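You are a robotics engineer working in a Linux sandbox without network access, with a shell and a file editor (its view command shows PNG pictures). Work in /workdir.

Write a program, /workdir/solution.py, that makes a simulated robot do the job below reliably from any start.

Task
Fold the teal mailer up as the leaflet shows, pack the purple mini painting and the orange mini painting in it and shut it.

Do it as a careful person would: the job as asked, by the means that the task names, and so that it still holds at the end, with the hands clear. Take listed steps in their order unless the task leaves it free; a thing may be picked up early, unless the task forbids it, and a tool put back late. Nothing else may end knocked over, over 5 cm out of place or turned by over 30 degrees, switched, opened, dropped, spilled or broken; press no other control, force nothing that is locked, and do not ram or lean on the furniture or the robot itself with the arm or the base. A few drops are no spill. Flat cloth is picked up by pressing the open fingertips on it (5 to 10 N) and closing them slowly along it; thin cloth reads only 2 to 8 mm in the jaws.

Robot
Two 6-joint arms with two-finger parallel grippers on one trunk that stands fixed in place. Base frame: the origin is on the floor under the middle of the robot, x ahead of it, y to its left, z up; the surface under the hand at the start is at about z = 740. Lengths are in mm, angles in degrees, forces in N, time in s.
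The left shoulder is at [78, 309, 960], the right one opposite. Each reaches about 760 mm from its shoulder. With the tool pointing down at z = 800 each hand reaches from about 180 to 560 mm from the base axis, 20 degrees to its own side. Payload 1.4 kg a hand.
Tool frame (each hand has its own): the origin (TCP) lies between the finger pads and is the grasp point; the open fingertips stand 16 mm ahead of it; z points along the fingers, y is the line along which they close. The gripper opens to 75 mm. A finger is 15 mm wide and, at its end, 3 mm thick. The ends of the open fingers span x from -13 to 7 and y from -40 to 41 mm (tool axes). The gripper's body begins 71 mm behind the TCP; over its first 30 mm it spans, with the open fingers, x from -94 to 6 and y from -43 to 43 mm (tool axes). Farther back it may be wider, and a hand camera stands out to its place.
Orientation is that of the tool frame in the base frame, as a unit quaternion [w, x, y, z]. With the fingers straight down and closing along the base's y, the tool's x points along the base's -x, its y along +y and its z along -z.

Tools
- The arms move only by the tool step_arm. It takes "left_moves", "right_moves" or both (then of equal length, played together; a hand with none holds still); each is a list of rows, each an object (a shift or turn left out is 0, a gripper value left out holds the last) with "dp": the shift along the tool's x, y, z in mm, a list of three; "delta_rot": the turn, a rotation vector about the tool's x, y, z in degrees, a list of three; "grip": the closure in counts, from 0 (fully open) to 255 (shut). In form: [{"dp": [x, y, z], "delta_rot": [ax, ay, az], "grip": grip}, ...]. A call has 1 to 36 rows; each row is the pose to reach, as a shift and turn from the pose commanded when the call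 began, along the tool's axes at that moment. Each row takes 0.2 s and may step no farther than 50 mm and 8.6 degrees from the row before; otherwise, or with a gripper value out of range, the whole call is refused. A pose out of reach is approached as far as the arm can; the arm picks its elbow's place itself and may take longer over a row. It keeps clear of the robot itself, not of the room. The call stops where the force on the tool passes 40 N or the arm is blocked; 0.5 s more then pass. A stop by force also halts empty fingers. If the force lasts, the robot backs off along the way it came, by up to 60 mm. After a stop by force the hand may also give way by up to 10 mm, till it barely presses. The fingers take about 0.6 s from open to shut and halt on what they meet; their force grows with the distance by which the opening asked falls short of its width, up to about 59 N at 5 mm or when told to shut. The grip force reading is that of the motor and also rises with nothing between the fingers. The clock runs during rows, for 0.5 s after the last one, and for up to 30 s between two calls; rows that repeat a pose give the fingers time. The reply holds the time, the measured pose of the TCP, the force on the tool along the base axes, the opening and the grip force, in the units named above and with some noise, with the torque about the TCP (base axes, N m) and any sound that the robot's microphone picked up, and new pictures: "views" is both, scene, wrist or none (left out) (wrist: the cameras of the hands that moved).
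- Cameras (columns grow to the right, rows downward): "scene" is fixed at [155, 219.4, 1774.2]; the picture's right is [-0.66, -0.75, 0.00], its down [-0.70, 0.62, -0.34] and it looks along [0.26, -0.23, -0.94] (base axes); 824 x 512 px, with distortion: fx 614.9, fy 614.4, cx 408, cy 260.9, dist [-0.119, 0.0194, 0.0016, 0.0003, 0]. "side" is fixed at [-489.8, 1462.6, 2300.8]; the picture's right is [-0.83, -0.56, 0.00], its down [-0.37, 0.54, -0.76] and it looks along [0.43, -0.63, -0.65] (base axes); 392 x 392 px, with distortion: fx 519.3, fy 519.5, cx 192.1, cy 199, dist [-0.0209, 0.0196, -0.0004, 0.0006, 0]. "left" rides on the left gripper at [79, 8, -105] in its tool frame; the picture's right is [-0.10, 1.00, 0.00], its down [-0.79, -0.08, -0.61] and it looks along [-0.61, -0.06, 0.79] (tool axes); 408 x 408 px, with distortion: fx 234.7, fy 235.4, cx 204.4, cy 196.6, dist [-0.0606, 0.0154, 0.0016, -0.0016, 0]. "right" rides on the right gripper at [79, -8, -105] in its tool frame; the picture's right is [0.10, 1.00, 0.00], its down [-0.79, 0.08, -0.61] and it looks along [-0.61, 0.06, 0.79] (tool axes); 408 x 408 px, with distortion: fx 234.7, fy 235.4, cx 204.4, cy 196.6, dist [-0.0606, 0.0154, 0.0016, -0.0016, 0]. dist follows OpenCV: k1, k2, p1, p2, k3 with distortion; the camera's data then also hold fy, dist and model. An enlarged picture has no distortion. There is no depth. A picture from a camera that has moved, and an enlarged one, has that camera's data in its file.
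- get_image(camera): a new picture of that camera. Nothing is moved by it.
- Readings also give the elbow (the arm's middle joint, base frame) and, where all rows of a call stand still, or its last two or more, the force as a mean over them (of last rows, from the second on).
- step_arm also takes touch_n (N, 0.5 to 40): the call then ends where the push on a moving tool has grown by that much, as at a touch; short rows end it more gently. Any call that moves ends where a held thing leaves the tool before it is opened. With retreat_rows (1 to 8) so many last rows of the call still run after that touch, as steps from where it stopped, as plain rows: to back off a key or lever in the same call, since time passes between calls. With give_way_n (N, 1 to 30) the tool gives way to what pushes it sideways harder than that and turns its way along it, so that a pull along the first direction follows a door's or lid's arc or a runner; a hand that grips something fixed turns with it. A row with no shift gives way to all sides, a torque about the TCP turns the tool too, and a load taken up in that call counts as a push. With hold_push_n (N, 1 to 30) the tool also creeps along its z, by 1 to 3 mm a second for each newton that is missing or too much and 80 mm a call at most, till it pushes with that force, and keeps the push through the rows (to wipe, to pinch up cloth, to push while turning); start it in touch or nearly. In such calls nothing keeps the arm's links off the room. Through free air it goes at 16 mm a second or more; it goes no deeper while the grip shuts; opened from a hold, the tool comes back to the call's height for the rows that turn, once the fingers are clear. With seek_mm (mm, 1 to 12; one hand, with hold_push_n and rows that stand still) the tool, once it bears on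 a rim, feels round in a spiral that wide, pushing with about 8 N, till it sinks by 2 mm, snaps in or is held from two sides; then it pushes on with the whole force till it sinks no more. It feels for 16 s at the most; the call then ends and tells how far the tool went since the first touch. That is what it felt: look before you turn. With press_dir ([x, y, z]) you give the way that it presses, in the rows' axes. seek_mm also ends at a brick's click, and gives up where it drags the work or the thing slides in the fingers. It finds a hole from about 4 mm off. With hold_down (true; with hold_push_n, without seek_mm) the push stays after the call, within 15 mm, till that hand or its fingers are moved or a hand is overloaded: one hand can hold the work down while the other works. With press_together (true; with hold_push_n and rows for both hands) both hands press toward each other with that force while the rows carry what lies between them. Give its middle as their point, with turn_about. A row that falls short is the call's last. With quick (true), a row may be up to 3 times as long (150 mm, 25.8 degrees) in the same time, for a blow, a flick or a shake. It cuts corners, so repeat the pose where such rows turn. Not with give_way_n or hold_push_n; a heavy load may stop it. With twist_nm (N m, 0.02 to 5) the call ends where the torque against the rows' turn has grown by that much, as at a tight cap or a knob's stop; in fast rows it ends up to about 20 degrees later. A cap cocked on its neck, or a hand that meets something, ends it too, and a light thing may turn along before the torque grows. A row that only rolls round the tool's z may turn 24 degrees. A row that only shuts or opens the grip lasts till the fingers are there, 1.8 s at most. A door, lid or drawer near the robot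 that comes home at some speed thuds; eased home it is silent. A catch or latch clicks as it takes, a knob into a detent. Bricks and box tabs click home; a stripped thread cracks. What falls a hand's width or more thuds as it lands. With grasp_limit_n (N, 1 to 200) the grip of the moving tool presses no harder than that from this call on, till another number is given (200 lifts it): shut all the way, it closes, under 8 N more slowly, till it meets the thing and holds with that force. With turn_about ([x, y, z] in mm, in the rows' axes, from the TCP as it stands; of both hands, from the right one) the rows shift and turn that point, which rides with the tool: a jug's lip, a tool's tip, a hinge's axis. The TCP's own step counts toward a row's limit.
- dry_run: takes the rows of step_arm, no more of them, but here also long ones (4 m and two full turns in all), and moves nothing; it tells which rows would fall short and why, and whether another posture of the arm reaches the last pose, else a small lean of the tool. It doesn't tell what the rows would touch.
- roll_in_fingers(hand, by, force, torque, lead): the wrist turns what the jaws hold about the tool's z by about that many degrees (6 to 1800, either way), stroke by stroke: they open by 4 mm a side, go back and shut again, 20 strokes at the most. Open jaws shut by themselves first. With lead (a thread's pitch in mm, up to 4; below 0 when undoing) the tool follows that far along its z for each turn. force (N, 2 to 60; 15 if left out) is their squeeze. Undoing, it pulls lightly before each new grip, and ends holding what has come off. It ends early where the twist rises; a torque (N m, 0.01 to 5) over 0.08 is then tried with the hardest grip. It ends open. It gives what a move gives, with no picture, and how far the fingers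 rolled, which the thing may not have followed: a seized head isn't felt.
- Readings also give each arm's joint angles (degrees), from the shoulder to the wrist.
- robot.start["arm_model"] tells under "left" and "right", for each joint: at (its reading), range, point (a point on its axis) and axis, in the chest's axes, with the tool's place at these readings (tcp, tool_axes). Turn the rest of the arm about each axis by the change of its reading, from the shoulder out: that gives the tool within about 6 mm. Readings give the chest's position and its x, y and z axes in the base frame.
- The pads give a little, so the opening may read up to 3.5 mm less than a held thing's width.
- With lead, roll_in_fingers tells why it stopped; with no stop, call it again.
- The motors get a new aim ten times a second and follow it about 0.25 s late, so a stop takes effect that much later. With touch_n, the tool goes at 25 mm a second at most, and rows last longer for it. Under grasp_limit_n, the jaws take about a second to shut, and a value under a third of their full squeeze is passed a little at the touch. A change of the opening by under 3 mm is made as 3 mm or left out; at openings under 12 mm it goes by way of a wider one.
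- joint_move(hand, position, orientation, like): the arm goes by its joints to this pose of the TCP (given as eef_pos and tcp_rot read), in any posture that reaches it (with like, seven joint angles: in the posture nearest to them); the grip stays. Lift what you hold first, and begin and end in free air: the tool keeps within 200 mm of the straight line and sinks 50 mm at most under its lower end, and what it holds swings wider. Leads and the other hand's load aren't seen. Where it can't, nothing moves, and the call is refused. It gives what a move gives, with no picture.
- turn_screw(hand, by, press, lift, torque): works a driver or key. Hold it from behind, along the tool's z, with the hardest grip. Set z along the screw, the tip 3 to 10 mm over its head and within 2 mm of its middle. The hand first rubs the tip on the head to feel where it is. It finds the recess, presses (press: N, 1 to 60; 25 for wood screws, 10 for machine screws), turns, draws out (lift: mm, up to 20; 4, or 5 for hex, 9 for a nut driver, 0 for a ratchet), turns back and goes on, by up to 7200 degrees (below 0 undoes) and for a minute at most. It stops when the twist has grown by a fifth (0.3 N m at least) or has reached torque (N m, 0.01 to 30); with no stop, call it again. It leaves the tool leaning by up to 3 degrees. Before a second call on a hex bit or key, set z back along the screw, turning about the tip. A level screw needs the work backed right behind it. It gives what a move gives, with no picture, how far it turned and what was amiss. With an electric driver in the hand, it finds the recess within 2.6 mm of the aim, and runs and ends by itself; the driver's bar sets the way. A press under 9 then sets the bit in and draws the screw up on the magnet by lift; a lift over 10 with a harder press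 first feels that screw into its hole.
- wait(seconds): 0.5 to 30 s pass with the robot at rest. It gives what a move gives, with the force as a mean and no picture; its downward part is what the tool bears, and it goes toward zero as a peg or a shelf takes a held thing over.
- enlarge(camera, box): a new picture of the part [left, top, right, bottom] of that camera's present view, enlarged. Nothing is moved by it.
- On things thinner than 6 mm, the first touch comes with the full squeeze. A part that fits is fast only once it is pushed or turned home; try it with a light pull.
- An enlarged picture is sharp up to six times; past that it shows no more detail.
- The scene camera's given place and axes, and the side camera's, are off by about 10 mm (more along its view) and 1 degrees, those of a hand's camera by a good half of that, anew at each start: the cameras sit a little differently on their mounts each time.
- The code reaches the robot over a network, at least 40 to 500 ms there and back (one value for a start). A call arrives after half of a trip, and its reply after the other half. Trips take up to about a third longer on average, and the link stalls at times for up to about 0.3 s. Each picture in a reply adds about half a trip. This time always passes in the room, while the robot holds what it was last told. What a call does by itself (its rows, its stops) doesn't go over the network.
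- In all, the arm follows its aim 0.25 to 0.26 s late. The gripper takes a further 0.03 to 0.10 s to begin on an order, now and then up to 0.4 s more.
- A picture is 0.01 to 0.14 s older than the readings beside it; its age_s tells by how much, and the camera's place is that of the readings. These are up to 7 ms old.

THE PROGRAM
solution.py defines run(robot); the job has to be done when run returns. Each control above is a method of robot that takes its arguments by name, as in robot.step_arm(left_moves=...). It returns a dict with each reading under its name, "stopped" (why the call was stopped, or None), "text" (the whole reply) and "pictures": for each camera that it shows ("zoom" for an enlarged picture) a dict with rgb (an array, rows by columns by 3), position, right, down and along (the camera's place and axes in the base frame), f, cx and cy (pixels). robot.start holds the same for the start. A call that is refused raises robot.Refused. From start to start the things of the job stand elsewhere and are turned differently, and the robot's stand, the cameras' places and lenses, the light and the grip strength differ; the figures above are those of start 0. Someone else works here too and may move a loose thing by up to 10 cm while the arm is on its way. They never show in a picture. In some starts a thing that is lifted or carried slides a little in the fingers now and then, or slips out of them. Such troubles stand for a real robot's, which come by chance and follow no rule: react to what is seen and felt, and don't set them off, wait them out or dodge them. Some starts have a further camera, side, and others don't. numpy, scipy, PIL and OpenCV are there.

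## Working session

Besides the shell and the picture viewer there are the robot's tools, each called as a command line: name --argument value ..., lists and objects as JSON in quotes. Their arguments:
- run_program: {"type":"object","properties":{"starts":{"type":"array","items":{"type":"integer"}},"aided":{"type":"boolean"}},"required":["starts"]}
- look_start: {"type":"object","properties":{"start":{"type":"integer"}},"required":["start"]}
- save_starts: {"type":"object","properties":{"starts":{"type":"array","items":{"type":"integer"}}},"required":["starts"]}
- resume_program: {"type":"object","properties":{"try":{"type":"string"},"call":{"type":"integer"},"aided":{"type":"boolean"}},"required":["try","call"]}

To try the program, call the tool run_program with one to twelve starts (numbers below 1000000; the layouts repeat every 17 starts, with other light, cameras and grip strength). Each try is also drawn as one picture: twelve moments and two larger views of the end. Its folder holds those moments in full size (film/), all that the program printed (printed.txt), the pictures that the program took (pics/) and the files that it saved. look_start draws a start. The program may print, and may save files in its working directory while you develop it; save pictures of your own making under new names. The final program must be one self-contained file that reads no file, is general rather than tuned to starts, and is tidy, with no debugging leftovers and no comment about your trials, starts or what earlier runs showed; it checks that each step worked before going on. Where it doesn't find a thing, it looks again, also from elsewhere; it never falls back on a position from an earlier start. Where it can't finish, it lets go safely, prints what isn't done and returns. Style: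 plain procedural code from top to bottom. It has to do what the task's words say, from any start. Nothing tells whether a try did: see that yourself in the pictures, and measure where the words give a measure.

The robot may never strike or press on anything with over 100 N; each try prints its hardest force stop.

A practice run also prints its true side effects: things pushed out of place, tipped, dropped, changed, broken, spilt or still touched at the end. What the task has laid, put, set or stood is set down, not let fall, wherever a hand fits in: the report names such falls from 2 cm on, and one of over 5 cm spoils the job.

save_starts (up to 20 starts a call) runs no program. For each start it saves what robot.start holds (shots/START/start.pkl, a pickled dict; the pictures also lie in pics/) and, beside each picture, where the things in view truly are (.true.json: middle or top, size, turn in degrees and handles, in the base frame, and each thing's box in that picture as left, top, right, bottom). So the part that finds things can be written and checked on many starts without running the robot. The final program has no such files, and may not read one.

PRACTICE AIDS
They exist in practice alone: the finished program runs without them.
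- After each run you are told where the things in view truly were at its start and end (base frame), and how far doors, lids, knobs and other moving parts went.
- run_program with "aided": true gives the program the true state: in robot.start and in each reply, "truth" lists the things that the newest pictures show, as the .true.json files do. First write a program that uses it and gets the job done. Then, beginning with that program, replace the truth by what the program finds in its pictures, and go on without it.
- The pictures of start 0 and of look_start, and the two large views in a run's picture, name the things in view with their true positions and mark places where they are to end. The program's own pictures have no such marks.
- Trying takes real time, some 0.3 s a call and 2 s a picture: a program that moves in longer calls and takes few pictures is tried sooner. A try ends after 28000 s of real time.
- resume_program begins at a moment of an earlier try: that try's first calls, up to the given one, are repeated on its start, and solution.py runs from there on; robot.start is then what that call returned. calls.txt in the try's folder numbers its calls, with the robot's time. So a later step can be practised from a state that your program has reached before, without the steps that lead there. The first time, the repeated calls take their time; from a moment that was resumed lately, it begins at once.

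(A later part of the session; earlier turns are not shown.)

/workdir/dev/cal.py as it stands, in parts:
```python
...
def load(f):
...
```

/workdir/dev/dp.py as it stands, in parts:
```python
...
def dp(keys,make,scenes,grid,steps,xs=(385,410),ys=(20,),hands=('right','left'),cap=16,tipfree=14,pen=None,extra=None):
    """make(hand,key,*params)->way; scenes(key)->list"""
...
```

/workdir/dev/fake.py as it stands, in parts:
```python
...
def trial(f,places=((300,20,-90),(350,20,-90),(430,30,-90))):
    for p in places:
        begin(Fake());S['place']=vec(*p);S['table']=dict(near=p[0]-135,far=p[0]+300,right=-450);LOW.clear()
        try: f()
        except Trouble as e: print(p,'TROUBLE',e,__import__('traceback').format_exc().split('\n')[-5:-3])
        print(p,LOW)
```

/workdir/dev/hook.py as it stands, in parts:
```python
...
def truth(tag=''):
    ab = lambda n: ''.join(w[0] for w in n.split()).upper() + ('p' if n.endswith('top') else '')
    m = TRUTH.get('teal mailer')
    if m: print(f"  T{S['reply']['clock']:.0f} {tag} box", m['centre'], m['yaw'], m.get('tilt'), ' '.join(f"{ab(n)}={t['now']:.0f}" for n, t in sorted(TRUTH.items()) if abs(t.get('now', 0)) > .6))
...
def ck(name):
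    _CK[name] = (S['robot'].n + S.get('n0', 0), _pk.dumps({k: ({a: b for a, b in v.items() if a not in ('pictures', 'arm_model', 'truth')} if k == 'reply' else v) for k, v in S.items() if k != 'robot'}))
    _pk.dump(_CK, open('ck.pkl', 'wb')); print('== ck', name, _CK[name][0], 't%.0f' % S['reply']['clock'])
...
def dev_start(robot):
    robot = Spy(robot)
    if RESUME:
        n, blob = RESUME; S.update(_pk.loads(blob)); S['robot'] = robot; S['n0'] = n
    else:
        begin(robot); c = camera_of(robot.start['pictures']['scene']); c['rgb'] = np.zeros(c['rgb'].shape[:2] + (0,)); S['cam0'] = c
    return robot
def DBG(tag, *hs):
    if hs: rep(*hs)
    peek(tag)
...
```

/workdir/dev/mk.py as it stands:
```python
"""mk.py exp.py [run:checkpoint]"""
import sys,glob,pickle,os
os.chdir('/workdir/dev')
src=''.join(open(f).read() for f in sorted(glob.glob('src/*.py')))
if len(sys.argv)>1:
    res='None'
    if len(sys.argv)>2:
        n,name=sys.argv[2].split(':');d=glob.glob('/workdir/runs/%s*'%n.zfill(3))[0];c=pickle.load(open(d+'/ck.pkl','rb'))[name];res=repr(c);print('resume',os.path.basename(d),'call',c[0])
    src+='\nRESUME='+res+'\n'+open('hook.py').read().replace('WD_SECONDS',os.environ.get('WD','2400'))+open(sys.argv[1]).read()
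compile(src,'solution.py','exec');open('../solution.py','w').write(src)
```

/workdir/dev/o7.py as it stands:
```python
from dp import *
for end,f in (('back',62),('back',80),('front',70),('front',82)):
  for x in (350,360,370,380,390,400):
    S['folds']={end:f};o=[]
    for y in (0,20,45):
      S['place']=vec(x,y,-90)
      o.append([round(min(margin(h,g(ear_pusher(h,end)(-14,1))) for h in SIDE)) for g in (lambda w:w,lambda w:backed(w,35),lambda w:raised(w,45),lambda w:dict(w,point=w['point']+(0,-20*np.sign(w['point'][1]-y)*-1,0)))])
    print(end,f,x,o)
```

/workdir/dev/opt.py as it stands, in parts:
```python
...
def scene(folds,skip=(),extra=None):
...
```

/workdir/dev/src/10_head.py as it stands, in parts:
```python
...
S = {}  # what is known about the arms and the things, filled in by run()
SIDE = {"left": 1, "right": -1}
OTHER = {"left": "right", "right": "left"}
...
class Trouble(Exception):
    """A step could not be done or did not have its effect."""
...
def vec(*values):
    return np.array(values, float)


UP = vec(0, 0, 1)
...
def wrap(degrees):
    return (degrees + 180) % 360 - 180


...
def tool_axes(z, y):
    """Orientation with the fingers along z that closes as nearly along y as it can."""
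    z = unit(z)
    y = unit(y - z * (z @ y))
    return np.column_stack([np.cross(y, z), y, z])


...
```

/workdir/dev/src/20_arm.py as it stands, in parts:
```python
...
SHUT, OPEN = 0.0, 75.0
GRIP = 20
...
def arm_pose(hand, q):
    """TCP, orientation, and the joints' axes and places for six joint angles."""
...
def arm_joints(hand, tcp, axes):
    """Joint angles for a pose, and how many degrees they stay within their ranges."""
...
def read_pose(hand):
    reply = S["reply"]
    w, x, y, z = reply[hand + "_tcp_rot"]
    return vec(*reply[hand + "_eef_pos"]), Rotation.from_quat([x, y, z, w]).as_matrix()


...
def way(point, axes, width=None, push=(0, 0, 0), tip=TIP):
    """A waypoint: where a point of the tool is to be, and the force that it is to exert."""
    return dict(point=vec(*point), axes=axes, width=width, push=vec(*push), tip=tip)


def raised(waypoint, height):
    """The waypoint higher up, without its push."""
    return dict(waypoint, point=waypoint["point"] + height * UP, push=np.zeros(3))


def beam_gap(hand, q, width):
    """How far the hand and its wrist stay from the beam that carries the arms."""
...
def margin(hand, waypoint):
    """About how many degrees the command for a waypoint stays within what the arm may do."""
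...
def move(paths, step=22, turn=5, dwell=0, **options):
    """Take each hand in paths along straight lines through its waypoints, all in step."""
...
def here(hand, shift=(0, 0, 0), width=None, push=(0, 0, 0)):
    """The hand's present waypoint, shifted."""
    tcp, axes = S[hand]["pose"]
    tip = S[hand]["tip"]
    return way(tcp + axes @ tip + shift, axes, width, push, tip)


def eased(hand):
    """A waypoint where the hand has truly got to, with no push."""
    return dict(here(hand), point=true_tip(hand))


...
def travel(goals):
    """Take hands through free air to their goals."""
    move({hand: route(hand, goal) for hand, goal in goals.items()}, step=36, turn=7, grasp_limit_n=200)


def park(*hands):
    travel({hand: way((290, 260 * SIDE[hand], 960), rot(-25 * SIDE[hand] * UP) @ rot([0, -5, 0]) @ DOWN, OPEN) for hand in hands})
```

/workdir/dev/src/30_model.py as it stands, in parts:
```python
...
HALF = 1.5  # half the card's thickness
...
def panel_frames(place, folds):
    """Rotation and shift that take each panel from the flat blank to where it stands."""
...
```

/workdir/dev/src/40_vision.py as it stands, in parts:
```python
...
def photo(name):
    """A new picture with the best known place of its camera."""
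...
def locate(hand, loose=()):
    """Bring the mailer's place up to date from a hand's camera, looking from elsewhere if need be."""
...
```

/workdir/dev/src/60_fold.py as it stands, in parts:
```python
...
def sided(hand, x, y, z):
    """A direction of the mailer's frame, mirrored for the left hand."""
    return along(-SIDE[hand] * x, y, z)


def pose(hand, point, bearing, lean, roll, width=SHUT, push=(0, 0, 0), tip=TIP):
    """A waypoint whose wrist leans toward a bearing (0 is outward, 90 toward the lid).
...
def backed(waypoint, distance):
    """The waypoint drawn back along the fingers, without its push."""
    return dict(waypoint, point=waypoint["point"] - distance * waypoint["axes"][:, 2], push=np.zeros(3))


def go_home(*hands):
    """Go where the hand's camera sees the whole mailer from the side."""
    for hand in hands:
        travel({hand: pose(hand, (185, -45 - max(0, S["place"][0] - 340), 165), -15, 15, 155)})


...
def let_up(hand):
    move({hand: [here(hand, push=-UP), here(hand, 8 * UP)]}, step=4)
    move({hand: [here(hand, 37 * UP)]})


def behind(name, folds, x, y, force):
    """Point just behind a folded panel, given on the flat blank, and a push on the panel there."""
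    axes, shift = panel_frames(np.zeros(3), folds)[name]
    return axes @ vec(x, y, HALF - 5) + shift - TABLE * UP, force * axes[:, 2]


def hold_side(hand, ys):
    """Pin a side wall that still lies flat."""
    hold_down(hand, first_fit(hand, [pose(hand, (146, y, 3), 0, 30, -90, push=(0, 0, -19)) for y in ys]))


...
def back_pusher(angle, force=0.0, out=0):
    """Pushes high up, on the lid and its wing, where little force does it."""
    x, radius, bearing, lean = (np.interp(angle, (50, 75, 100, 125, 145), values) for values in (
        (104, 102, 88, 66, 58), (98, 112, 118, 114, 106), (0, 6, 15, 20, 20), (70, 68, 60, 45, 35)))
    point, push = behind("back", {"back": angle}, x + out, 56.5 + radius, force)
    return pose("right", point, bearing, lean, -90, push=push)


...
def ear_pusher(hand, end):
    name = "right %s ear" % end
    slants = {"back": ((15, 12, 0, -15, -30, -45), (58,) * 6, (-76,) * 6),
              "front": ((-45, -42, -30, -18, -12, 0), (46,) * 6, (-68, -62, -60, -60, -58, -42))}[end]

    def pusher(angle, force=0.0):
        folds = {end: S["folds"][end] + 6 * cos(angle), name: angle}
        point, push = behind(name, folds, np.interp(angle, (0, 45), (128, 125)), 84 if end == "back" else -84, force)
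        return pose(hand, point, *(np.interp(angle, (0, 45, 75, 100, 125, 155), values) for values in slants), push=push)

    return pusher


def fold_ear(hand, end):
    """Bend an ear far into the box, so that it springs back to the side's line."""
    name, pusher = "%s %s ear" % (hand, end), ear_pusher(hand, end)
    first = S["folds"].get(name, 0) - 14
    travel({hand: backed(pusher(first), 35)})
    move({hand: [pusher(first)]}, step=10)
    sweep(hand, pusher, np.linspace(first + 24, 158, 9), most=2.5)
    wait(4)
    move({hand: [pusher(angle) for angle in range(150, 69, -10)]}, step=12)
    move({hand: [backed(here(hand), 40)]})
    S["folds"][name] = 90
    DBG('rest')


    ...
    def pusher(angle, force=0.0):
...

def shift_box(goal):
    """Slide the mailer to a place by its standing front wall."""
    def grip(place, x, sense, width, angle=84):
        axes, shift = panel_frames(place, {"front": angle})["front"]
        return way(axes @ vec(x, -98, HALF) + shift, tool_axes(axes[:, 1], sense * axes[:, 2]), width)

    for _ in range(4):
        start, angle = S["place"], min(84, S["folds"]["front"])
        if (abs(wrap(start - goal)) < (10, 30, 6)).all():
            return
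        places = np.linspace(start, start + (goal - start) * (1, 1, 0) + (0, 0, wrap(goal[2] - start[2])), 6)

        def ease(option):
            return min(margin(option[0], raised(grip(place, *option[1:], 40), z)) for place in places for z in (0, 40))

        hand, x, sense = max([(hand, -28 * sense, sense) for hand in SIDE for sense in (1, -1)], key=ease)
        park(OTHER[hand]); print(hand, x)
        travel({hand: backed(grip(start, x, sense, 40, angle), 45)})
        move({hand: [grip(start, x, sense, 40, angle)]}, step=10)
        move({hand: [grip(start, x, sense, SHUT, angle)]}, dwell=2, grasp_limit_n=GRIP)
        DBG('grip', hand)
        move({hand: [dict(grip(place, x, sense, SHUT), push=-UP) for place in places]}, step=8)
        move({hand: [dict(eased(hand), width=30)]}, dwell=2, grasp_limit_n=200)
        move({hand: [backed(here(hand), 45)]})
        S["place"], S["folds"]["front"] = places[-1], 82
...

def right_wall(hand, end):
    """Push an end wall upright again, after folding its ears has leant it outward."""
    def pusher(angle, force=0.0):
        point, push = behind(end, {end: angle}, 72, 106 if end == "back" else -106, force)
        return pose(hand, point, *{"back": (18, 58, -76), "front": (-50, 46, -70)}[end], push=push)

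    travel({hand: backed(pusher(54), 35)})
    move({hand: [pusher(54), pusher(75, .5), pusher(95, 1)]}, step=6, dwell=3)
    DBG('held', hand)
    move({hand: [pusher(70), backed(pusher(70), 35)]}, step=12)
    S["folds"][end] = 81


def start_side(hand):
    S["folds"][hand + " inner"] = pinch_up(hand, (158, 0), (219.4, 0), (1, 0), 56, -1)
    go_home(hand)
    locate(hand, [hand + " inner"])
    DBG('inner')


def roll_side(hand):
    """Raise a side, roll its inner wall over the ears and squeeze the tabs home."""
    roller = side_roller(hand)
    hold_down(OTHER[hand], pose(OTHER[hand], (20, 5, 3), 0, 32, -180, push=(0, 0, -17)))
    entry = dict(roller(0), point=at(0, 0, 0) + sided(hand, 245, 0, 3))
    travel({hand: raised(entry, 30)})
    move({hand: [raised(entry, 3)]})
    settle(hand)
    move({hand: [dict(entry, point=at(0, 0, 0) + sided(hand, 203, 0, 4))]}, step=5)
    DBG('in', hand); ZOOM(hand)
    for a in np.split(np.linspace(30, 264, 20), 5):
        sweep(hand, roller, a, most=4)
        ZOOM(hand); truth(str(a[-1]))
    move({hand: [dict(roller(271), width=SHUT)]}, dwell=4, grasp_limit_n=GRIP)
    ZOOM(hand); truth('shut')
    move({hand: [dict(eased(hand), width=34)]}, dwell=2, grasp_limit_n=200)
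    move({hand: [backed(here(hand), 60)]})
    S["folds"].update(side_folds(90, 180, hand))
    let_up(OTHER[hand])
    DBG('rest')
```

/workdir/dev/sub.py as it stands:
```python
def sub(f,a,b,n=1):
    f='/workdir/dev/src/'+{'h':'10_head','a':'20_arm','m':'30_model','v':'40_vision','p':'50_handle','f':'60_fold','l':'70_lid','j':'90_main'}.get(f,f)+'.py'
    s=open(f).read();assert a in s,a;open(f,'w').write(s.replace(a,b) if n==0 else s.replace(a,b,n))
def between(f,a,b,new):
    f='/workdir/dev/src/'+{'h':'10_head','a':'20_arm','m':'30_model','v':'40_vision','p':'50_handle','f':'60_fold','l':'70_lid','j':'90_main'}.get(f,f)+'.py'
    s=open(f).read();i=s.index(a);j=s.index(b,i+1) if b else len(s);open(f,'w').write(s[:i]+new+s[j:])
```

```bash
cd /workdir/dev; python3 - <<'EOF'
from sub import *
sub('f','((-45, -42, -30, -18, -12, 0), (46,) * 6, (-68, -62, -60, -60, -58, -42))','((-62, -50, -30, -18, -12, 0), (30, 36, 44, 46, 46, 46), (-82, -70, -60, -60, -58, -42))')
sub('f','travel({hand: backed(pusher(first), 35)})','travel({hand: backed(pusher(first), 20)})')
sub('f','"front": (-50, 46, -70)}','"front": (-65, 32, -85)}')
sub('f','travel({hand: backed(pusher(54), 35)})','travel({hand: backed(pusher(54), 20)})')
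sub('f','backed(pusher(70), 35)','backed(pusher(70), 25)')
sub('f','< (10, 30, 6)','< (8, 22, 5)')
sub('f','; print(hand, x)','')
EOF
python3 o7.py | grep "front 70"
cat > fk.py <<'EOF'
from fake import *
import time
clr.rep=clr.truth=clr.peek=lambda *a:None
def full(): return {'front':82,'back':66,**{f'{h} {e} ear':88 for h in ('right',) for e in ('front','back')}}
def f():
    S['folds']=full()
    for h in SIDE: S[h]['pose']=read_pose(h)
    go_home('left');hold_side('right',(0,-20))
    for end in ('back','front'): fold_ear('left',end)
    for end in ('front','back'): right_wall('left',end)
    let_up('right'); go_home('right','left')
    for h in SIDE: start_side(h);roll_side(h);go_home('right','left')
t=time.time();trial(f,((360,0,-90),(376,40,-90)));print(time.time()-t)
EOF
python3 fk.py
```

```text
front 70 350 [[8, 6, 11, 6], [6, 4, 9, 4], [4, 3, 8, 3]]
front 70 360 [[10, 8, 13, 8], [8, 6, 11, 6], [6, 5, 9, 5]]
front 70 370 [[12, 10, 15, 10], [10, 8, 13, 9], [8, 7, 11, 8]]
front 70 380 [[14, 12, 17, 12], [12, 10, 15, 11], [10, 9, 12, 10]]
front 70 390 [[16, 13, 19, 14], [14, 12, 17, 13], [13, 11, 14, 12]]
front 70 400 [[18, 15, 21, 16], [16, 14, 19, 15], [15, 13, 15, 14]]
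(360, 0, -90) {('left', 'travel:383', 'right_wall:1327'): (3, array([ -1.,  78., -48.,  86., -55.,  17.]))}
(376, 40, -90) TROUBLE the left arm can't reach a waypoint ['  File "<string>", line 1327, in right_wall', '  File "<string>", line 383, in travel']
(376, 40, -90) {('left', 'travel:383', 'fold_ear:1254'): (3, array([ 13.,  64., -23.,  86., -49.,  30.]))}
10.278373718261719
```

```bash
cd /workdir/dev; cat > o5b.py <<'EOF'
from dp import *
base={'front':80,**{f'{h} {e} ear':88 for h in SIDE for e in ('front','back')}}
for x,y in ((72,106),(76,112),(110,160)):
  def mk(h,a,b,l,r):
    p,f=behind('back',dict(back=a),x,y,1)
    return pose(h,p,b,l,r,push=f)
  dp([52,72,95],mk,lambda a:[scene(dict(base,back=a))],[range(0,46,15),range(34,83,12),range(-120,1,20)],(1,1,1),pen=-.05,xs=(360,376),ys=(0,42),hands=('right',))
EOF
python3 o5b.py
```

```text
52 [ 15.  70. -60.] (8, -11, 'fin/table')
72 [ 15.  70. -60.] (18, -10, 'body/table')
95 [ 15.  70. -60.] (18, -6, 'body/table')
52 [ 15.  70. -60.] (4, -2, 'fin/table')
72 [ 15.  70. -60.] (15, -4, 'body/table')
95 [ 15.  70. -60.] (18, 0, 'body/table')
52 [ 15.  70. -60.] (-14,)
72 [ 15.  70. -60.] (0,)
95 [ 15.  70. -60.] (9, 3, 'fin/RW')
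```

```bash
cd /workdir/dev; python3 - <<'EOF'
from sub import *
between('f','def right_wall','def start_side','''def right_walls():
    """Push the end walls upright again, after folding their ears has leant them outward."""
    def pusher(angle, force=0.0):
        point, push = behind("front", {"front": angle}, 66, -106, force)
        return pose("right", point, -65, 32, -85, push=push)

    travel({"right": backed(pusher(54), 25)})
    move({"right": [pusher(54), pusher(75, .5), pusher(95, 1)]}, step=6, dwell=3)
    DBG('held', 'right')
    move({"right": [pusher(70), backed(pusher(70), 35)]}, step=12)
    S["folds"]["front"] = 81
    travel({"right": back_pusher(50, out=50)})
    move({"right": [back_pusher(50), back_pusher(75, .4), back_pusher(98, .8)]}, step=9, dwell=3)
    DBG('held', 'right')
    move({"right": [back_pusher(76), back_pusher(76, out=60)]}, step=12)
    S["folds"]["back"] = 81


''')
sub('f','sided(hand, 245, 0, 3)','sided(hand, 234, 0, 3)')
sub('f','''    S["folds"][name] = 90
''','''    S["folds"].update({name: 90, end: min(S["folds"][end], 66)})
''')
s=open('fk.py').read().replace("for end in ('front','back'): right_wall('left',end)\n    let_up('right')","let_up('right');go_home('right');hold_side('left',(0,-20));right_walls();let_up('left')");open('fk.py','w').write(s)
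EOF
python3 fk.py
cat > x2.py <<'EOF'
def run(robot):
    dev_start(robot)
    shift_box(vec(368,20,-90))
    hold_side('right', (0,-20))
    for end in ('back','front'): fold_ear('left',end)
    let_up('right'); go_home('right'); hold_side('left',(0,-20)); right_walls(); let_up('left')
    go_home('right'); locate('right', ['front','back']); park('left'); truth(); ck('ears')
    start_side('right'); ck('pinched')
    roll_side('right'); go_home('right','left'); photo('right'); photo('left'); ck('side1')
EOF
python3 mk.py x2.py 50:shifted
```

```text
(360, 0, -90) {('right', 'travel:383', 'right_walls:1327'): (3, array([ 49.,  -1.,  71., -10., -13., 116.])), ('right', 'right_walls:1328', 'f:10'): (3, array([ 48.,   1.,  70., -12., -12., 115.]))}
(376, 40, -90) TROUBLE the right arm can't reach a waypoint ['  File "<string>", line 1327, in right_walls', '  File "<string>", line 383, in travel']
(376, 40, -90) {('left', 'travel:383', 'fold_ear:1254'): (3, array([ 13.,  64., -23.,  86., -49.,  30.]))}
3.548635959625244
resume 050_start11 call 372
```

resume_program --try "050_start11" --call 372 --aided true

```text
start 11: the program crashed; ended at 764 s after 54 calls; force stops 0; side effects: gift box left side is still touched; picture: runs/051_start11/film.png
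truly, at the start (base frame, mm): teal mailer middle [405.0, 61.0, 741.0], turned -70.0 degrees; purple mini painting middle [314.0, -186.0, 749.0], turned -115.0 degrees; teal mailer inside top [409.0, 62.0, 743.0], turned -70.0 degrees; orange mini painting middle [477.0, -279.0, 749.0], turned 2.0 degrees; teal mailer left front ear middle [285.0, 134.0, 741.0], turned to -0.0 degrees (shut 90.0, open 0.0); teal mailer front wall middle [323.0, 30.0, 741.0], turned to 0.0 degrees (shut 90.0, open 0.0); teal mailer left outer wall middle [363.0, 173.0, 741.0], turned to -0.0 degrees (shut 90.0, open 0.0); teal mailer left wall top middle [351.0, 206.0, 741.0], turned to 0.0 degrees (shut 90.0, open 0.0); teal mailer right front ear middle [362.0, -72.0, 741.0], turned to -0.0 degrees (shut 90.0, open 0.0); teal mailer left inner wall middle [339.0, 238.0, 741.0], turned to 0.0 degrees (shut 90.0, open 0.0); teal mailer right inner wall middle [471.0, -117.0, 741.0], turned to 0.0 degrees (shut 90.0, open 0.0); teal mailer left back ear middle [448.0, 194.0, 741.0], turned to 0.0 degrees (shut 90.0, open 0.0); teal mailer right wall top middle [459.0, -84.0, 741.0], turned to 0.0 degrees (shut 90.0, open 0.0); teal mailer back wall middle [488.0, 91.0, 741.0], turned to -0.0 degrees (shut 90.0, open 0.0); teal mailer right outer wall middle [447.0, -52.0, 741.0], turned to -0.0 degrees (shut 90.0, open 0.0); teal mailer right back ear middle [524.0, -12.0, 741.0], turned to 0.0 degrees (shut 90.0, open 0.0)
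truly, at the end (base frame, mm): teal mailer middle [358.0, 15.0, 741.0], turned -91.0 degrees; purple mini painting middle [278.0, -337.0, 749.0], turned 179.0 degrees; teal mailer inside top [362.0, 15.0, 743.0], turned -91.0 degrees; orange mini painting middle [498.0, -341.0, 749.0], turned -1.0 degrees; teal mailer left wall top middle [361.0, 170.0, 742.0], turned to 1.1 degrees (shut 90.0, open 0.0); teal mailer left outer wall middle [360.0, 135.0, 741.0], turned to -0.0 degrees (shut 90.0, open 0.0); teal mailer left inner wall middle [361.0, 204.0, 742.0], turned to -0.0 degrees (shut 90.0, open 0.0); teal mailer right front ear middle [314.0, -68.0, 778.0], turned to 92.0 degrees (shut 90.0, open 0.0); teal mailer left front ear middle [317.0, 100.0, 778.0], turned to 91.2 degrees (shut 90.0, open 0.0); teal mailer left back ear middle [410.0, 100.0, 780.0], turned to 89.9 degrees (shut 90.0, open 0.0); teal mailer front wall middle [291.0, 16.0, 771.0], turned to 70.5 degrees (shut 90.0, open 0.0); teal mailer right outer wall middle [357.0, -105.0, 741.0], turned to -0.0 degrees (shut 90.0, open 0.0); teal mailer right wall top middle [356.0, -139.0, 742.0], turned to 1.1 degrees (shut 90.0, open 0.0); teal mailer left lid wing middle [475.0, 114.0, 844.0], turned to 0.1 degrees (shut 90.0, open 0.0); teal mailer right back ear middle [407.0, -73.0, 780.0], turned to 84.5 degrees (shut 90.0, open 0.0); teal mailer back wall middle [431.0, 14.0, 769.0], turned to 60.0 degrees (shut 90.0, open 0.0)
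truly, parts that move: teal mailer left front ear turns from 90 (shut) to 0 (open) degrees: -0 at the start, -1.2 to 156.7 on the way, 91.2 at the end; teal mailer front wall turns from 90 (shut) to 0 (open) degrees: 0 at the start, 0 to 89.7 on the way, 70.5 at the end; teal mailer left outer wall turns from 90 (shut) to 0 (open) degrees: -0 at the start, -0 to -0 on the way, -0 at the end; teal mailer left wall top turns from 90 (shut) to 0 (open) degrees: 0 at the start, 0 to 1.3 on the way, 1.1 at the end; teal mailer right front ear turns from 90 (shut) to 0 (open) degrees: -0 at the start, -0 to 92 on the way, 92 at the end; teal mailer left inner wall turns from 90 (shut) to 0 (open) degrees: 0 at the start, 0 to 0 on the way, -0 at the end; teal mailer right inner wall turns from 90 (shut) to 0 (open) degrees: 0 at the start, 0 to 1.3 on the way, 1.2 at the end; teal mailer left back ear turns from 90 (shut) to 0 (open) degrees: 0 at the start, -1.1 to 154.9 on the way, 89.9 at the end
   t665 r [ 28.7 -61.4  41.3] e[ 0.7 -0.5 -1.4] o2.7/21.6
  T665 grip box [351.0, 23.0, 741.0] -91.0 0 BW=66 FW=82 LBE=-1 LFE=-1 LWTp=1 RBE=84 RFE=92 RIW=1 RLW=-2 RWTp=1
  T672 shifted box [358.0, 15.0, 741.0] -91.0 0 BW=66 FW=82 LBE=-1 LFE=-1 LWTp=1 RBE=84 RFE=92 RIW=1 RLW=-2 RWTp=1
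[10:F0.9 e-0,-1,0][28:F1.3 e-1,3,1][47:F1.8 e-1,3,1][66:F2.1 e-2,1,-1][84:F2.3 e-1,-0,-0][102:F2.4 e-0,-2,-0][121:F2.5 e-1,-0,-0][140:F2.5 e-3,-2,-4][158:F2.5 e-3,-1,-3]  T713 rest box [358.0, 15.0, 741.0] -91.0 0 BW=60 FW=82 LBE=90 LFE=-1 LWTp=1 RBE=84 RFE=92 RIW=1 RLW=-2 RWTp=1 TF=-1
[10:F1.0 e1,-0,0][28:F1.2 e-1,-3,-1][47:F1.3 e-0,-0,-0][66:F1.2 e-0,-1,-1][84:F1.4 e-0,3,2][102:F1.5 e-0,1,1][121:F1.6 e-1,-2,-1][140:F1.9 e-1,-0,1][158:F1.9 e-1,-1,-1]  T740 rest box [358.0, 15.0, 741.0] -91.0 0 BW=60 FW=70 LBE=90 LFE=91 LWTp=1 RBE=84 RFE=92 RIW=1 RLW=-2 RWTp=1 TF=-1
  >> right hand out of reach, approached as far as the arm can: row 25 (row 25: joint 6 at its end (1 is at the shoulder); short by 2.0 mm and 3.0 degrees)
Traceback (most recent call last):
  File "solution.py", line 1470, in run
    let_up('right'); go_home('right'); hold_side('left',(0,-20)); right_walls(); let_up('left')
                                                                  ~~~~~~~~~~~^^
  File "solution.py", line 1327, in right_walls
    travel({"right": backed(pusher(54), 25)})
    ~~~~~~^^^^^^^^^^^^^^^^^^^^^^^^^^^^^^^^^^^
  File "solution.py", line 383, in travel
    move({hand: route(hand, goal) for hand, goal in goals.items()}, step=36, turn=7, grasp_limit_n=200)
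    ~~~~^^^^^^^^^^^^^^^^^^^^^^^^^^^^^^^^^^^^^^^^^^^^^^^^^^^^^^^^^^^^^^^^^^^^^^^^^^^^^^^^^^^^^^^^^^^^^^^
  File "solution.py", line 276, in move
    send({hand: own + own[-1:] * dwell for hand, own in rows.items()}, **options)
    ~~~~^^^^^^^^^^^^^^^^^^^^^^^^^^^^^^^^^^^^^^^^^^^^^^^^^^^^^^^^^^^^^^^^^^^^^^^^^
  File "solution.py", line 248, in send
    raise Trouble("a move was cut short: %s" % (reply["stopped"] or "out of reach"))
<run_path>.Trouble: a move was cut short: out of reach
```

```bash
cd /workdir/dev; sed -i 's/point, -65, 32, -85, push/point, -56, 34, -68, push/' src/60_fold.py; python3 fk.py; python3 mk.py x2.py 50:shifted
```

```text
(360, 0, -90) TROUBLE the right arm can't reach a waypoint ['  File "<string>", line 1327, in right_walls', '  File "<string>", line 383, in travel']
(360, 0, -90) {}
(376, 40, -90) TROUBLE the right arm can't reach a waypoint ['  File "<string>", line 1327, in right_walls', '  File "<string>", line 383, in travel']
(376, 40, -90) {('left', 'travel:383', 'fold_ear:1254'): (3, array([ 13.,  64., -23.,  86., -49.,  30.]))}
1.482384204864502
resume 050_start11 call 372
```

```bash
cd /workdir/dev; cat > o8.py <<'EOF'
from dp import *
S['place']=vec(368,20,-90)
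def J(w,h='right'): return arm_joints(h,w['point']-w['axes']@w['tip'],w['axes'])[0]
for b,l,r in ((-65,32,-85),(-56,34,-68),(-65,32,-100),(-65,32,-120),(-50,46,-70),(-45,46,-100)):
    p,f=behind('front',dict(front=54),66,-106,1);w=pose('right',p,b,l,r,push=f);print(b,l,r,J(w),round(margin('right',w)))
S['folds']=dict(front=75,back=70)
for e in ('front','back'):
  for a in (-14,45,75,100,158): w=ear_pusher('right',e)(a,1);print(e,a,J(w),round(margin('right',w)))
base={'back':80,**{f'{h} {e} ear':88 for h in SIDE for e in ('front','back')}}
def mk(h,a,b,l,r):
    p,f=behind('front',dict(front=a),66,-108,1)
    return pose(h,p,b,l,r,push=f)
dp([54,72,95],mk,lambda a:[scene(dict(base,front=a))],[range(-90,-10,15),range(22,59,12),range(-180,1,20)],(1,1,1),pen=-.15,xs=(360,376),ys=(0,42),hands=('right',))
EOF
python3 o8.py
```

```text
-65 32 -85 [ 49.  11.  65. -16. -13. 116.] 2
-56 34 -68 [ 46.  13.  69. -26.  -7. 122.] -4
-65 32 -100 [ 48.  11.  62. -13. -12. 100.] 6
-65 32 -120 [ 48.  11.  59. -10. -12.  80.] -1
-50 46 -70 [ 43.  26.  78. -60.  -2. 112.] 5
-45 46 -100 [ 39.  19.  73. -48.   4.  76.] -3
front -14 [ 33.  11.  71. -22.  -2. 102.] 13
front 45 [ 24.  18.  67. -30.   9.  97.] 19
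front 75 [ 17.  27.  60. -33.  28.  86.] 25
front 100 [ 17.  31.  51. -23.  36.  75.] 28
front 158 [22. 36. 42. -9. 42. 78.] 32
back -14 [  6.  71. -29.  61.  57.  -2.] 26
back 45 [ 7. 59. -5. 43. 58.  5.] 30
back 75 [ 9. 48. 18. 10. 57. 30.] 30
back 100 [ 12.  42.  37. -24.  49.  58.] 38
back 158 [ 24.  43.  51. -61.  17.  93.] 25
54 [-60.  46. -80.] (-1,)
72 [-60.  46. -80.] (1, 0, 'fin/front')
95 [-60.  46. -80.] (5, 10, 'fin/front')
```

```bash
cd /workdir/dev; sed -i 's/point, -56, 34, -68, push/point, -62, 35, -97, push/; s/angle}, 66, -106, force/angle}, 70, -108, force/; s/backed(pusher(54), 25)/raised(pusher(57), 30)/; s/\[pusher(54), pusher(75/[pusher(57), pusher(75/' src/60_fold.py; python3 fk.py; python3 mk.py x2.py 50:shifted
```

```text
(360, 0, -90) {}
(376, 40, -90) {('left', 'travel:383', 'fold_ear:1254'): (3, array([ 13.,  64., -23.,  86., -49.,  30.])), ('right', 'pinch_up:1038', 'start_side:1340'): (3, array([ 43.,  75., -32.,  69., -34.,  56.])), ('right', 'pinch_up:1042', 'start_side:1340'): (3, array([ 43.,  75., -32.,  69., -34.,  56.]))}
5.434460401535034
resume 050_start11 call 372
```

resume_program --try "050_start11" --call 372 --aided true

```text
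start 11: the program crashed; ended at 771 s after 59 calls; force stops 0; side effects: gift box left side is still touched; picture: runs/052_start11/film.png
truly, at the start (base frame, mm): teal mailer middle [405.0, 61.0, 741.0], turned -70.0 degrees; purple mini painting middle [314.0, -186.0, 749.0], turned -115.0 degrees; teal mailer inside top [409.0, 62.0, 743.0], turned -70.0 degrees; orange mini painting middle [477.0, -279.0, 749.0], turned 2.0 degrees; teal mailer left front ear middle [285.0, 134.0, 741.0], turned to -0.0 degrees (shut 90.0, open 0.0); teal mailer front wall middle [323.0, 30.0, 741.0], turned to 0.0 degrees (shut 90.0, open 0.0); teal mailer left outer wall middle [363.0, 173.0, 741.0], turned to -0.0 degrees (shut 90.0, open 0.0); teal mailer left wall top middle [351.0, 206.0, 741.0], turned to 0.0 degrees (shut 90.0, open 0.0); teal mailer right front ear middle [362.0, -72.0, 741.0], turned to -0.0 degrees (shut 90.0, open 0.0); teal mailer left inner wall middle [339.0, 238.0, 741.0], turned to 0.0 degrees (shut 90.0, open 0.0); teal mailer right inner wall middle [471.0, -117.0, 741.0], turned to 0.0 degrees (shut 90.0, open 0.0); teal mailer left back ear middle [448.0, 194.0, 741.0], turned to 0.0 degrees (shut 90.0, open 0.0); teal mailer right wall top middle [459.0, -84.0, 741.0], turned to 0.0 degrees (shut 90.0, open 0.0); teal mailer back wall middle [488.0, 91.0, 741.0], turned to -0.0 degrees (shut 90.0, open 0.0); teal mailer right outer wall middle [447.0, -52.0, 741.0], turned to -0.0 degrees (shut 90.0, open 0.0); teal mailer right back ear middle [524.0, -12.0, 741.0], turned to 0.0 degrees (shut 90.0, open 0.0)
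truly, at the end (base frame, mm): teal mailer middle [357.0, 15.0, 741.0], turned -91.0 degrees; purple mini painting middle [278.0, -337.0, 749.0], turned 179.0 degrees; teal mailer inside top [361.0, 15.0, 743.0], turned -91.0 degrees; orange mini painting middle [498.0, -341.0, 749.0], turned -1.0 degrees; teal mailer left wall top middle [360.0, 170.0, 742.0], turned to 1.1 degrees (shut 90.0, open 0.0); teal mailer left outer wall middle [359.0, 135.0, 741.0], turned to -0.0 degrees (shut 90.0, open 0.0); teal mailer left inner wall middle [360.0, 204.0, 742.0], turned to -0.0 degrees (shut 90.0, open 0.0); teal mailer right front ear middle [312.0, -68.0, 778.0], turned to 92.0 degrees (shut 90.0, open 0.0); teal mailer left front ear middle [315.0, 100.0, 778.0], turned to 90.7 degrees (shut 90.0, open 0.0); teal mailer left back ear middle [408.0, 99.0, 780.0], turned to 91.0 degrees (shut 90.0, open 0.0); teal mailer front wall middle [290.0, 16.0, 771.0], turned to 69.8 degrees (shut 90.0, open 0.0); teal mailer right outer wall middle [355.0, -105.0, 741.0], turned to -0.0 degrees (shut 90.0, open 0.0); teal mailer right wall top middle [354.0, -140.0, 742.0], turned to 1.1 degrees (shut 90.0, open 0.0); teal mailer left lid wing middle [474.0, 113.0, 844.0], turned to 0.1 degrees (shut 90.0, open 0.0); teal mailer right back ear middle [405.0, -73.0, 780.0], turned to 84.5 degrees (shut 90.0, open 0.0); teal mailer right inner wall middle [354.0, -174.0, 743.0], turned to 1.2 degrees (shut 90.0, open 0.0)
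truly, parts that move: teal mailer left front ear turns from 90 (shut) to 0 (open) degrees: -0 at the start, -1.2 to 156.1 on the way, 90.7 at the end; teal mailer front wall turns from 90 (shut) to 0 (open) degrees: 0 at the start, 0 to 89.3 on the way, 69.8 at the end; teal mailer left outer wall turns from 90 (shut) to 0 (open) degrees: -0 at the start, -0 to -0 on the way, -0 at the end; teal mailer left wall top turns from 90 (shut) to 0 (open) degrees: 0 at the start, 0 to 1.2 on the way, 1.1 at the end; teal mailer right front ear turns from 90 (shut) to 0 (open) degrees: -0 at the start, -0 to 92 on the way, 92 at the end; teal mailer left inner wall turns from 90 (shut) to 0 (open) degrees: 0 at the start, 0 to 0 on the way, -0 at the end; teal mailer right inner wall turns from 90 (shut) to 0 (open) degrees: 0 at the start, 0 to 1.2 on the way, 1.2 at the end; teal mailer left back ear turns from 90 (shut) to 0 (open) degrees: 0 at the start, -1.1 to 156.7 on the way, 91 at the end
   t665 r [ 29.3 -61.2  40.5] e[ 1.3 -0.4 -2.3] o2.7/21.6
  T665 grip box [351.0, 22.0, 741.0] -91.0 0 BW=66 FW=82 LBE=-1 LFE=-1 LWTp=1 RBE=84 RFE=92 RIW=1 RLW=-2 RWTp=1
  T672 shifted box [357.0, 15.0, 742.0] -91.0 0 BW=66 FW=82 LBE=-1 LFE=-1 LWTp=1 RBE=84 RFE=92 RIW=1 RLW=-2 RWTp=1
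[10:F1.0 e-1,0,-0][28:F1.4 e-1,3,0][47:F1.8 e-1,3,2][66:F2.1 e-1,2,0][84:F2.3 e-1,-1,-1][102:F2.3 e0,-2,-1][121:F2.5 e-1,-0,-1][140:F2.5 e-4,-1,-3][158:F2.5 e-3,-0,-3]  T713 rest box [357.0, 15.0, 741.0] -91.0 0 BW=60 FW=82 LBE=91 LFE=-1 LWTp=1 RBE=84 RFE=92 RIW=1 RLW=-2 RWTp=1 TF=-1
[10:F1.1 e1,-0,1][28:F1.0 e-0,-2,-2][47:F0.9 e-0,-0,-1][66:F1.0 e-0,0,0][84:F1.2 e-0,3,2][102:F1.3 e-0,1,1][121:F1.4 e-0,-0,-1][140:F1.6 e-0,0,1][158:F1.6 e-0,-0,-0]  T739 rest box [357.0, 15.0, 741.0] -91.0 0 BW=60 FW=70 LBE=91 LFE=91 LWTp=1 RBE=84 RFE=92 RIW=1 RLW=-2 RWTp=1 TF=-1
  >> right hand out of reach, approached as far as the arm can: row 6 (row 6: the arm would meet the robot's body; short by 4.0 mm and 0.0 degrees)
Traceback (most recent call last):
  File "solution.py", line 1470, in run
    let_up('right'); go_home('right'); hold_side('left',(0,-20)); right_walls(); let_up('left')
                                                                  ~~~~~~~~~~~^^
  File "solution.py", line 1328, in right_walls
    move({"right": [pusher(57), pusher(75, .5), pusher(95, 1)]}, step=6, dwell=3)
    ~~~~^^^^^^^^^^^^^^^^^^^^^^^^^^^^^^^^^^^^^^^^^^^^^^^^^^^^^^^^^^^^^^^^^^^^^^^^^
  File "solution.py", line 276, in move
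    send({hand: own + own[-1:] * dwell for hand, own in rows.items()}, **options)
    ~~~~^^^^^^^^^^^^^^^^^^^^^^^^^^^^^^^^^^^^^^^^^^^^^^^^^^^^^^^^^^^^^^^^^^^^^^^^^
  File "solution.py", line 248, in send
    raise Trouble("a move was cut short: %s" % (reply["stopped"] or "out of reach"))
<run_path>.Trouble: a move was cut short: out of reach
```

```bash
cd /workdir/dev; cat > o8.py <<'EOF'
from dp import *
import pickle
S.update(pickle.loads(pickle.load(open('../runs/052_start11/ck.pkl','rb')).get('x',(0,pickle.load(open('../runs/050_start11/ck.pkl','rb'))['shifted'][1]))[1]))
S['place']=vec(364,21,-90.3)
p,f=behind('front',dict(front=57),70,-108,1);w=pose('right',p,-62,35,-97)
q=arm_joints('right',w['point']-w['axes']@w['tip'],w['axes'])[0]-S['right']['zero'];t,R,_,J=arm_pose('right',q)
print(q,S['right']['zero'],beam_gap('right',q,0),t,J,sep='\n')
print(t+vec((85, 0, -118), (-44, 0, -100), (-80, -30, -70), (-80, 30, -70), (0, 22, -50), (0, -22, -50))@R.T)
EOF
python3 o8.py; tail -3 ../runs/052_start11/calls.txt
```

```text
429 768.0 s step_arm
430 769.0 s step_arm
431 771.0 s step_armTraceback (most recent call last):
  File "/workdir/dev/o8.py", line 3, in <module>
    S.update(pickle.loads(pickle.load(open('../runs/052_start11/ck.pkl','rb')).get('x',(0,pickle.load(open('../runs/050_start11/ck.pkl','rb'))['shifted'][1]))[1]))
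                                      ~~~~^^^^^^^^^^^^^^^^^^^^^^^^^^^^^^^^^^^
FileNotFoundError: [Errno 2] No such file or directory: '../runs/052_start11/ck.pkl'
```

View /workdir/runs/052_start11/film.png

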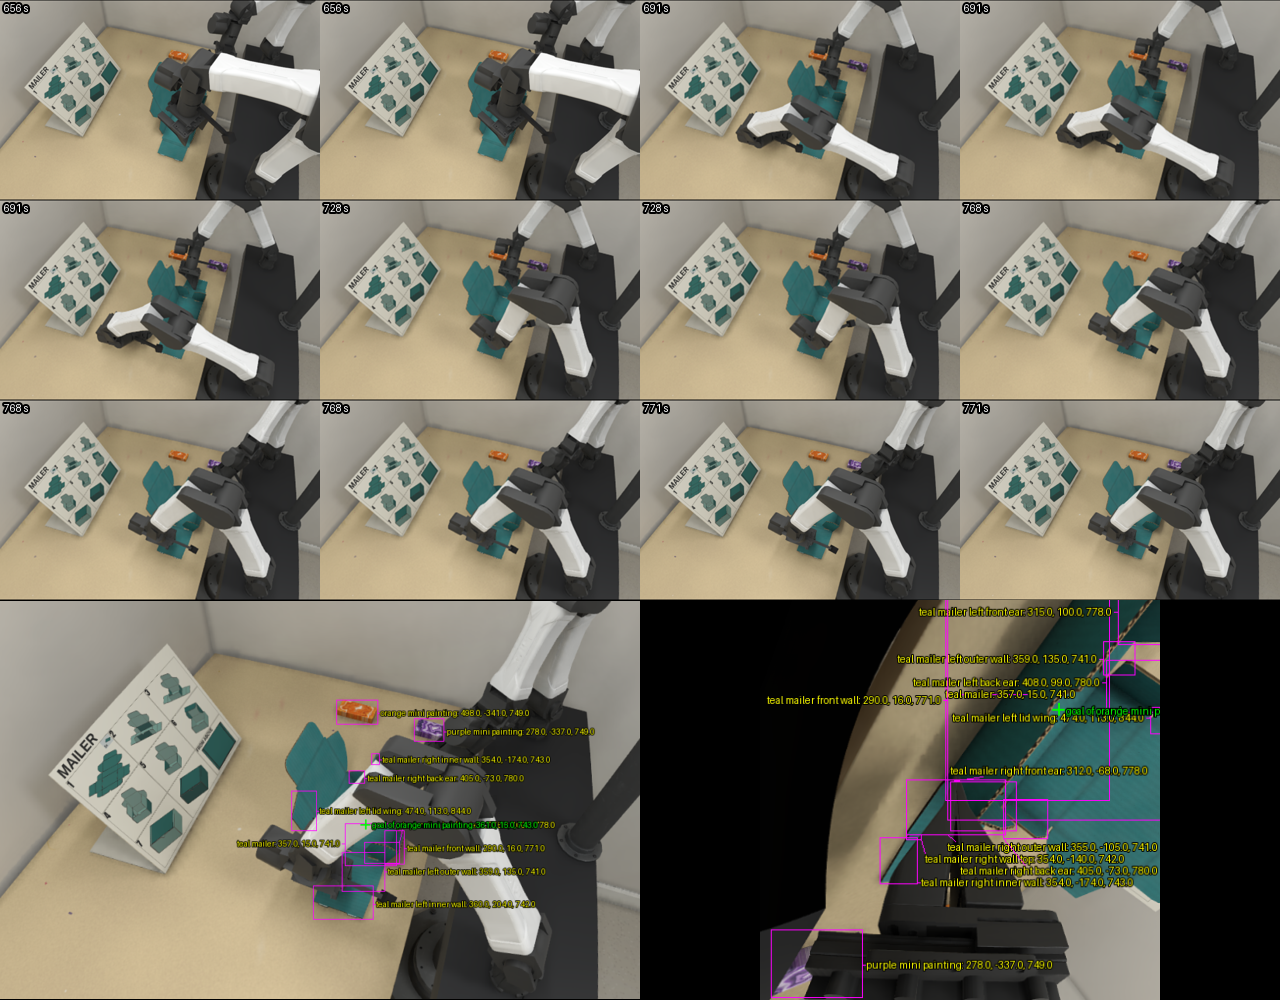

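```bash
cd /workdir/dev; python3 - <<'EOF'
from sub import *
between('f','def shift_box','def start_side','''def front_grip(place, sense, width, angle):
    """A waypoint that has the standing front wall between the jaws, to one side of its notch."""
    axes, shift = panel_frames(place, {"front": angle})["front"]
    return way(axes @ vec(-28 * sense, -98, HALF) + shift, tool_axes(axes[:, 1], sense * axes[:, 2]), width)


def take_front(hands, places):
    """Grip the front wall with a hand that can follow it to all the places. Returns the hand and its sense."""
    def ease(option):
        return min(margin(option[0], raised(front_grip(place, option[1], 40, 84), z)) for place in places for z in (0, 40))

    hand, sense = max(itertools.product(hands, (1, -1)), key=ease)
    grasp = front_grip(S["place"], sense, 40, np.clip(S["folds"]["front"], 74, 88))
    park(OTHER[hand])
    travel({hand: backed(grasp, 45)})
    move({hand: [grasp]}, step=10)
    move({hand: [dict(grasp, width=SHUT)]}, dwell=2, grasp_limit_n=GRIP)
    return hand, sense


def let_go(hand):
    move({hand: [dict(eased(hand), width=32)]}, dwell=2, grasp_limit_n=200)
    move({hand: [backed(here(hand), 50)]})


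def shift_box(goal):
    """Slide the mailer to a place by its standing front wall."""
    for _ in range(4):
        change = np.r_[(goal - S["place"])[:2], wrap(goal[2] - S["place"][2])]
        if (abs(change) < (8, 22, 5)).all():
            return
        places = np.linspace(S["place"], S["place"] + change, 6)
        hand, sense = take_front(SIDE, places)
        move({hand: [dict(front_grip(place, sense, SHUT, 85), push=-UP) for place in places]}, step=8)
        let_go(hand)
        S["place"], S["folds"]["front"] = places[-1], 82
        go_home(hand)
        locate(hand, ["front", "back"])
        DBG('shifted')
    raise Trouble("the mailer could not be slid into place")


def right_walls():
    """Set the end walls upright again, after folding their ears has leant them outward."""
    _, sense = take_front(["left"], [S["place"]])
    move({"left": [dict(front_grip(S["place"], sense, SHUT, 90), push=-8 * UP)]})
    S["folds"]["front"] = 88
    travel({"right": back_pusher(50, out=50)})
    move({"right": [back_pusher(50), back_pusher(75, .4), back_pusher(98, .8)]}, step=9, dwell=3)
    DBG('held', 'right')
    move({"right": [back_pusher(76), back_pusher(76, out=60)]}, step=12)
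    let_go("left")
    S["folds"].update(front=81, back=81)


''')
s=open('fk.py').read().replace("hold_side('left',(0,-20));right_walls();let_up('left')","right_walls()");open('fk.py','w').write(s)
s=open('x2.py').read().replace("go_home('right'); hold_side('left',(0,-20)); right_walls(); let_up('left')","ck('ears0'); right_walls()");open('x2.py','w').write(s)
EOF
python3 fk.py; python3 mk.py x2.py 50:shifted
```

```text
(360, 0, -90) {}
(376, 40, -90) {('left', 'travel:383', 'fold_ear:1254'): (3, array([ 13.,  64., -23.,  86., -49.,  30.])), ('right', 'pinch_up:1038', 'start_side:1346'): (3, array([ 43.,  75., -32.,  69., -34.,  56.])), ('right', 'pinch_up:1042', 'start_side:1346'): (3, array([ 43.,  75., -32.,  69., -34.,  56.]))}
5.111792325973511
resume 050_start11 call 372
```

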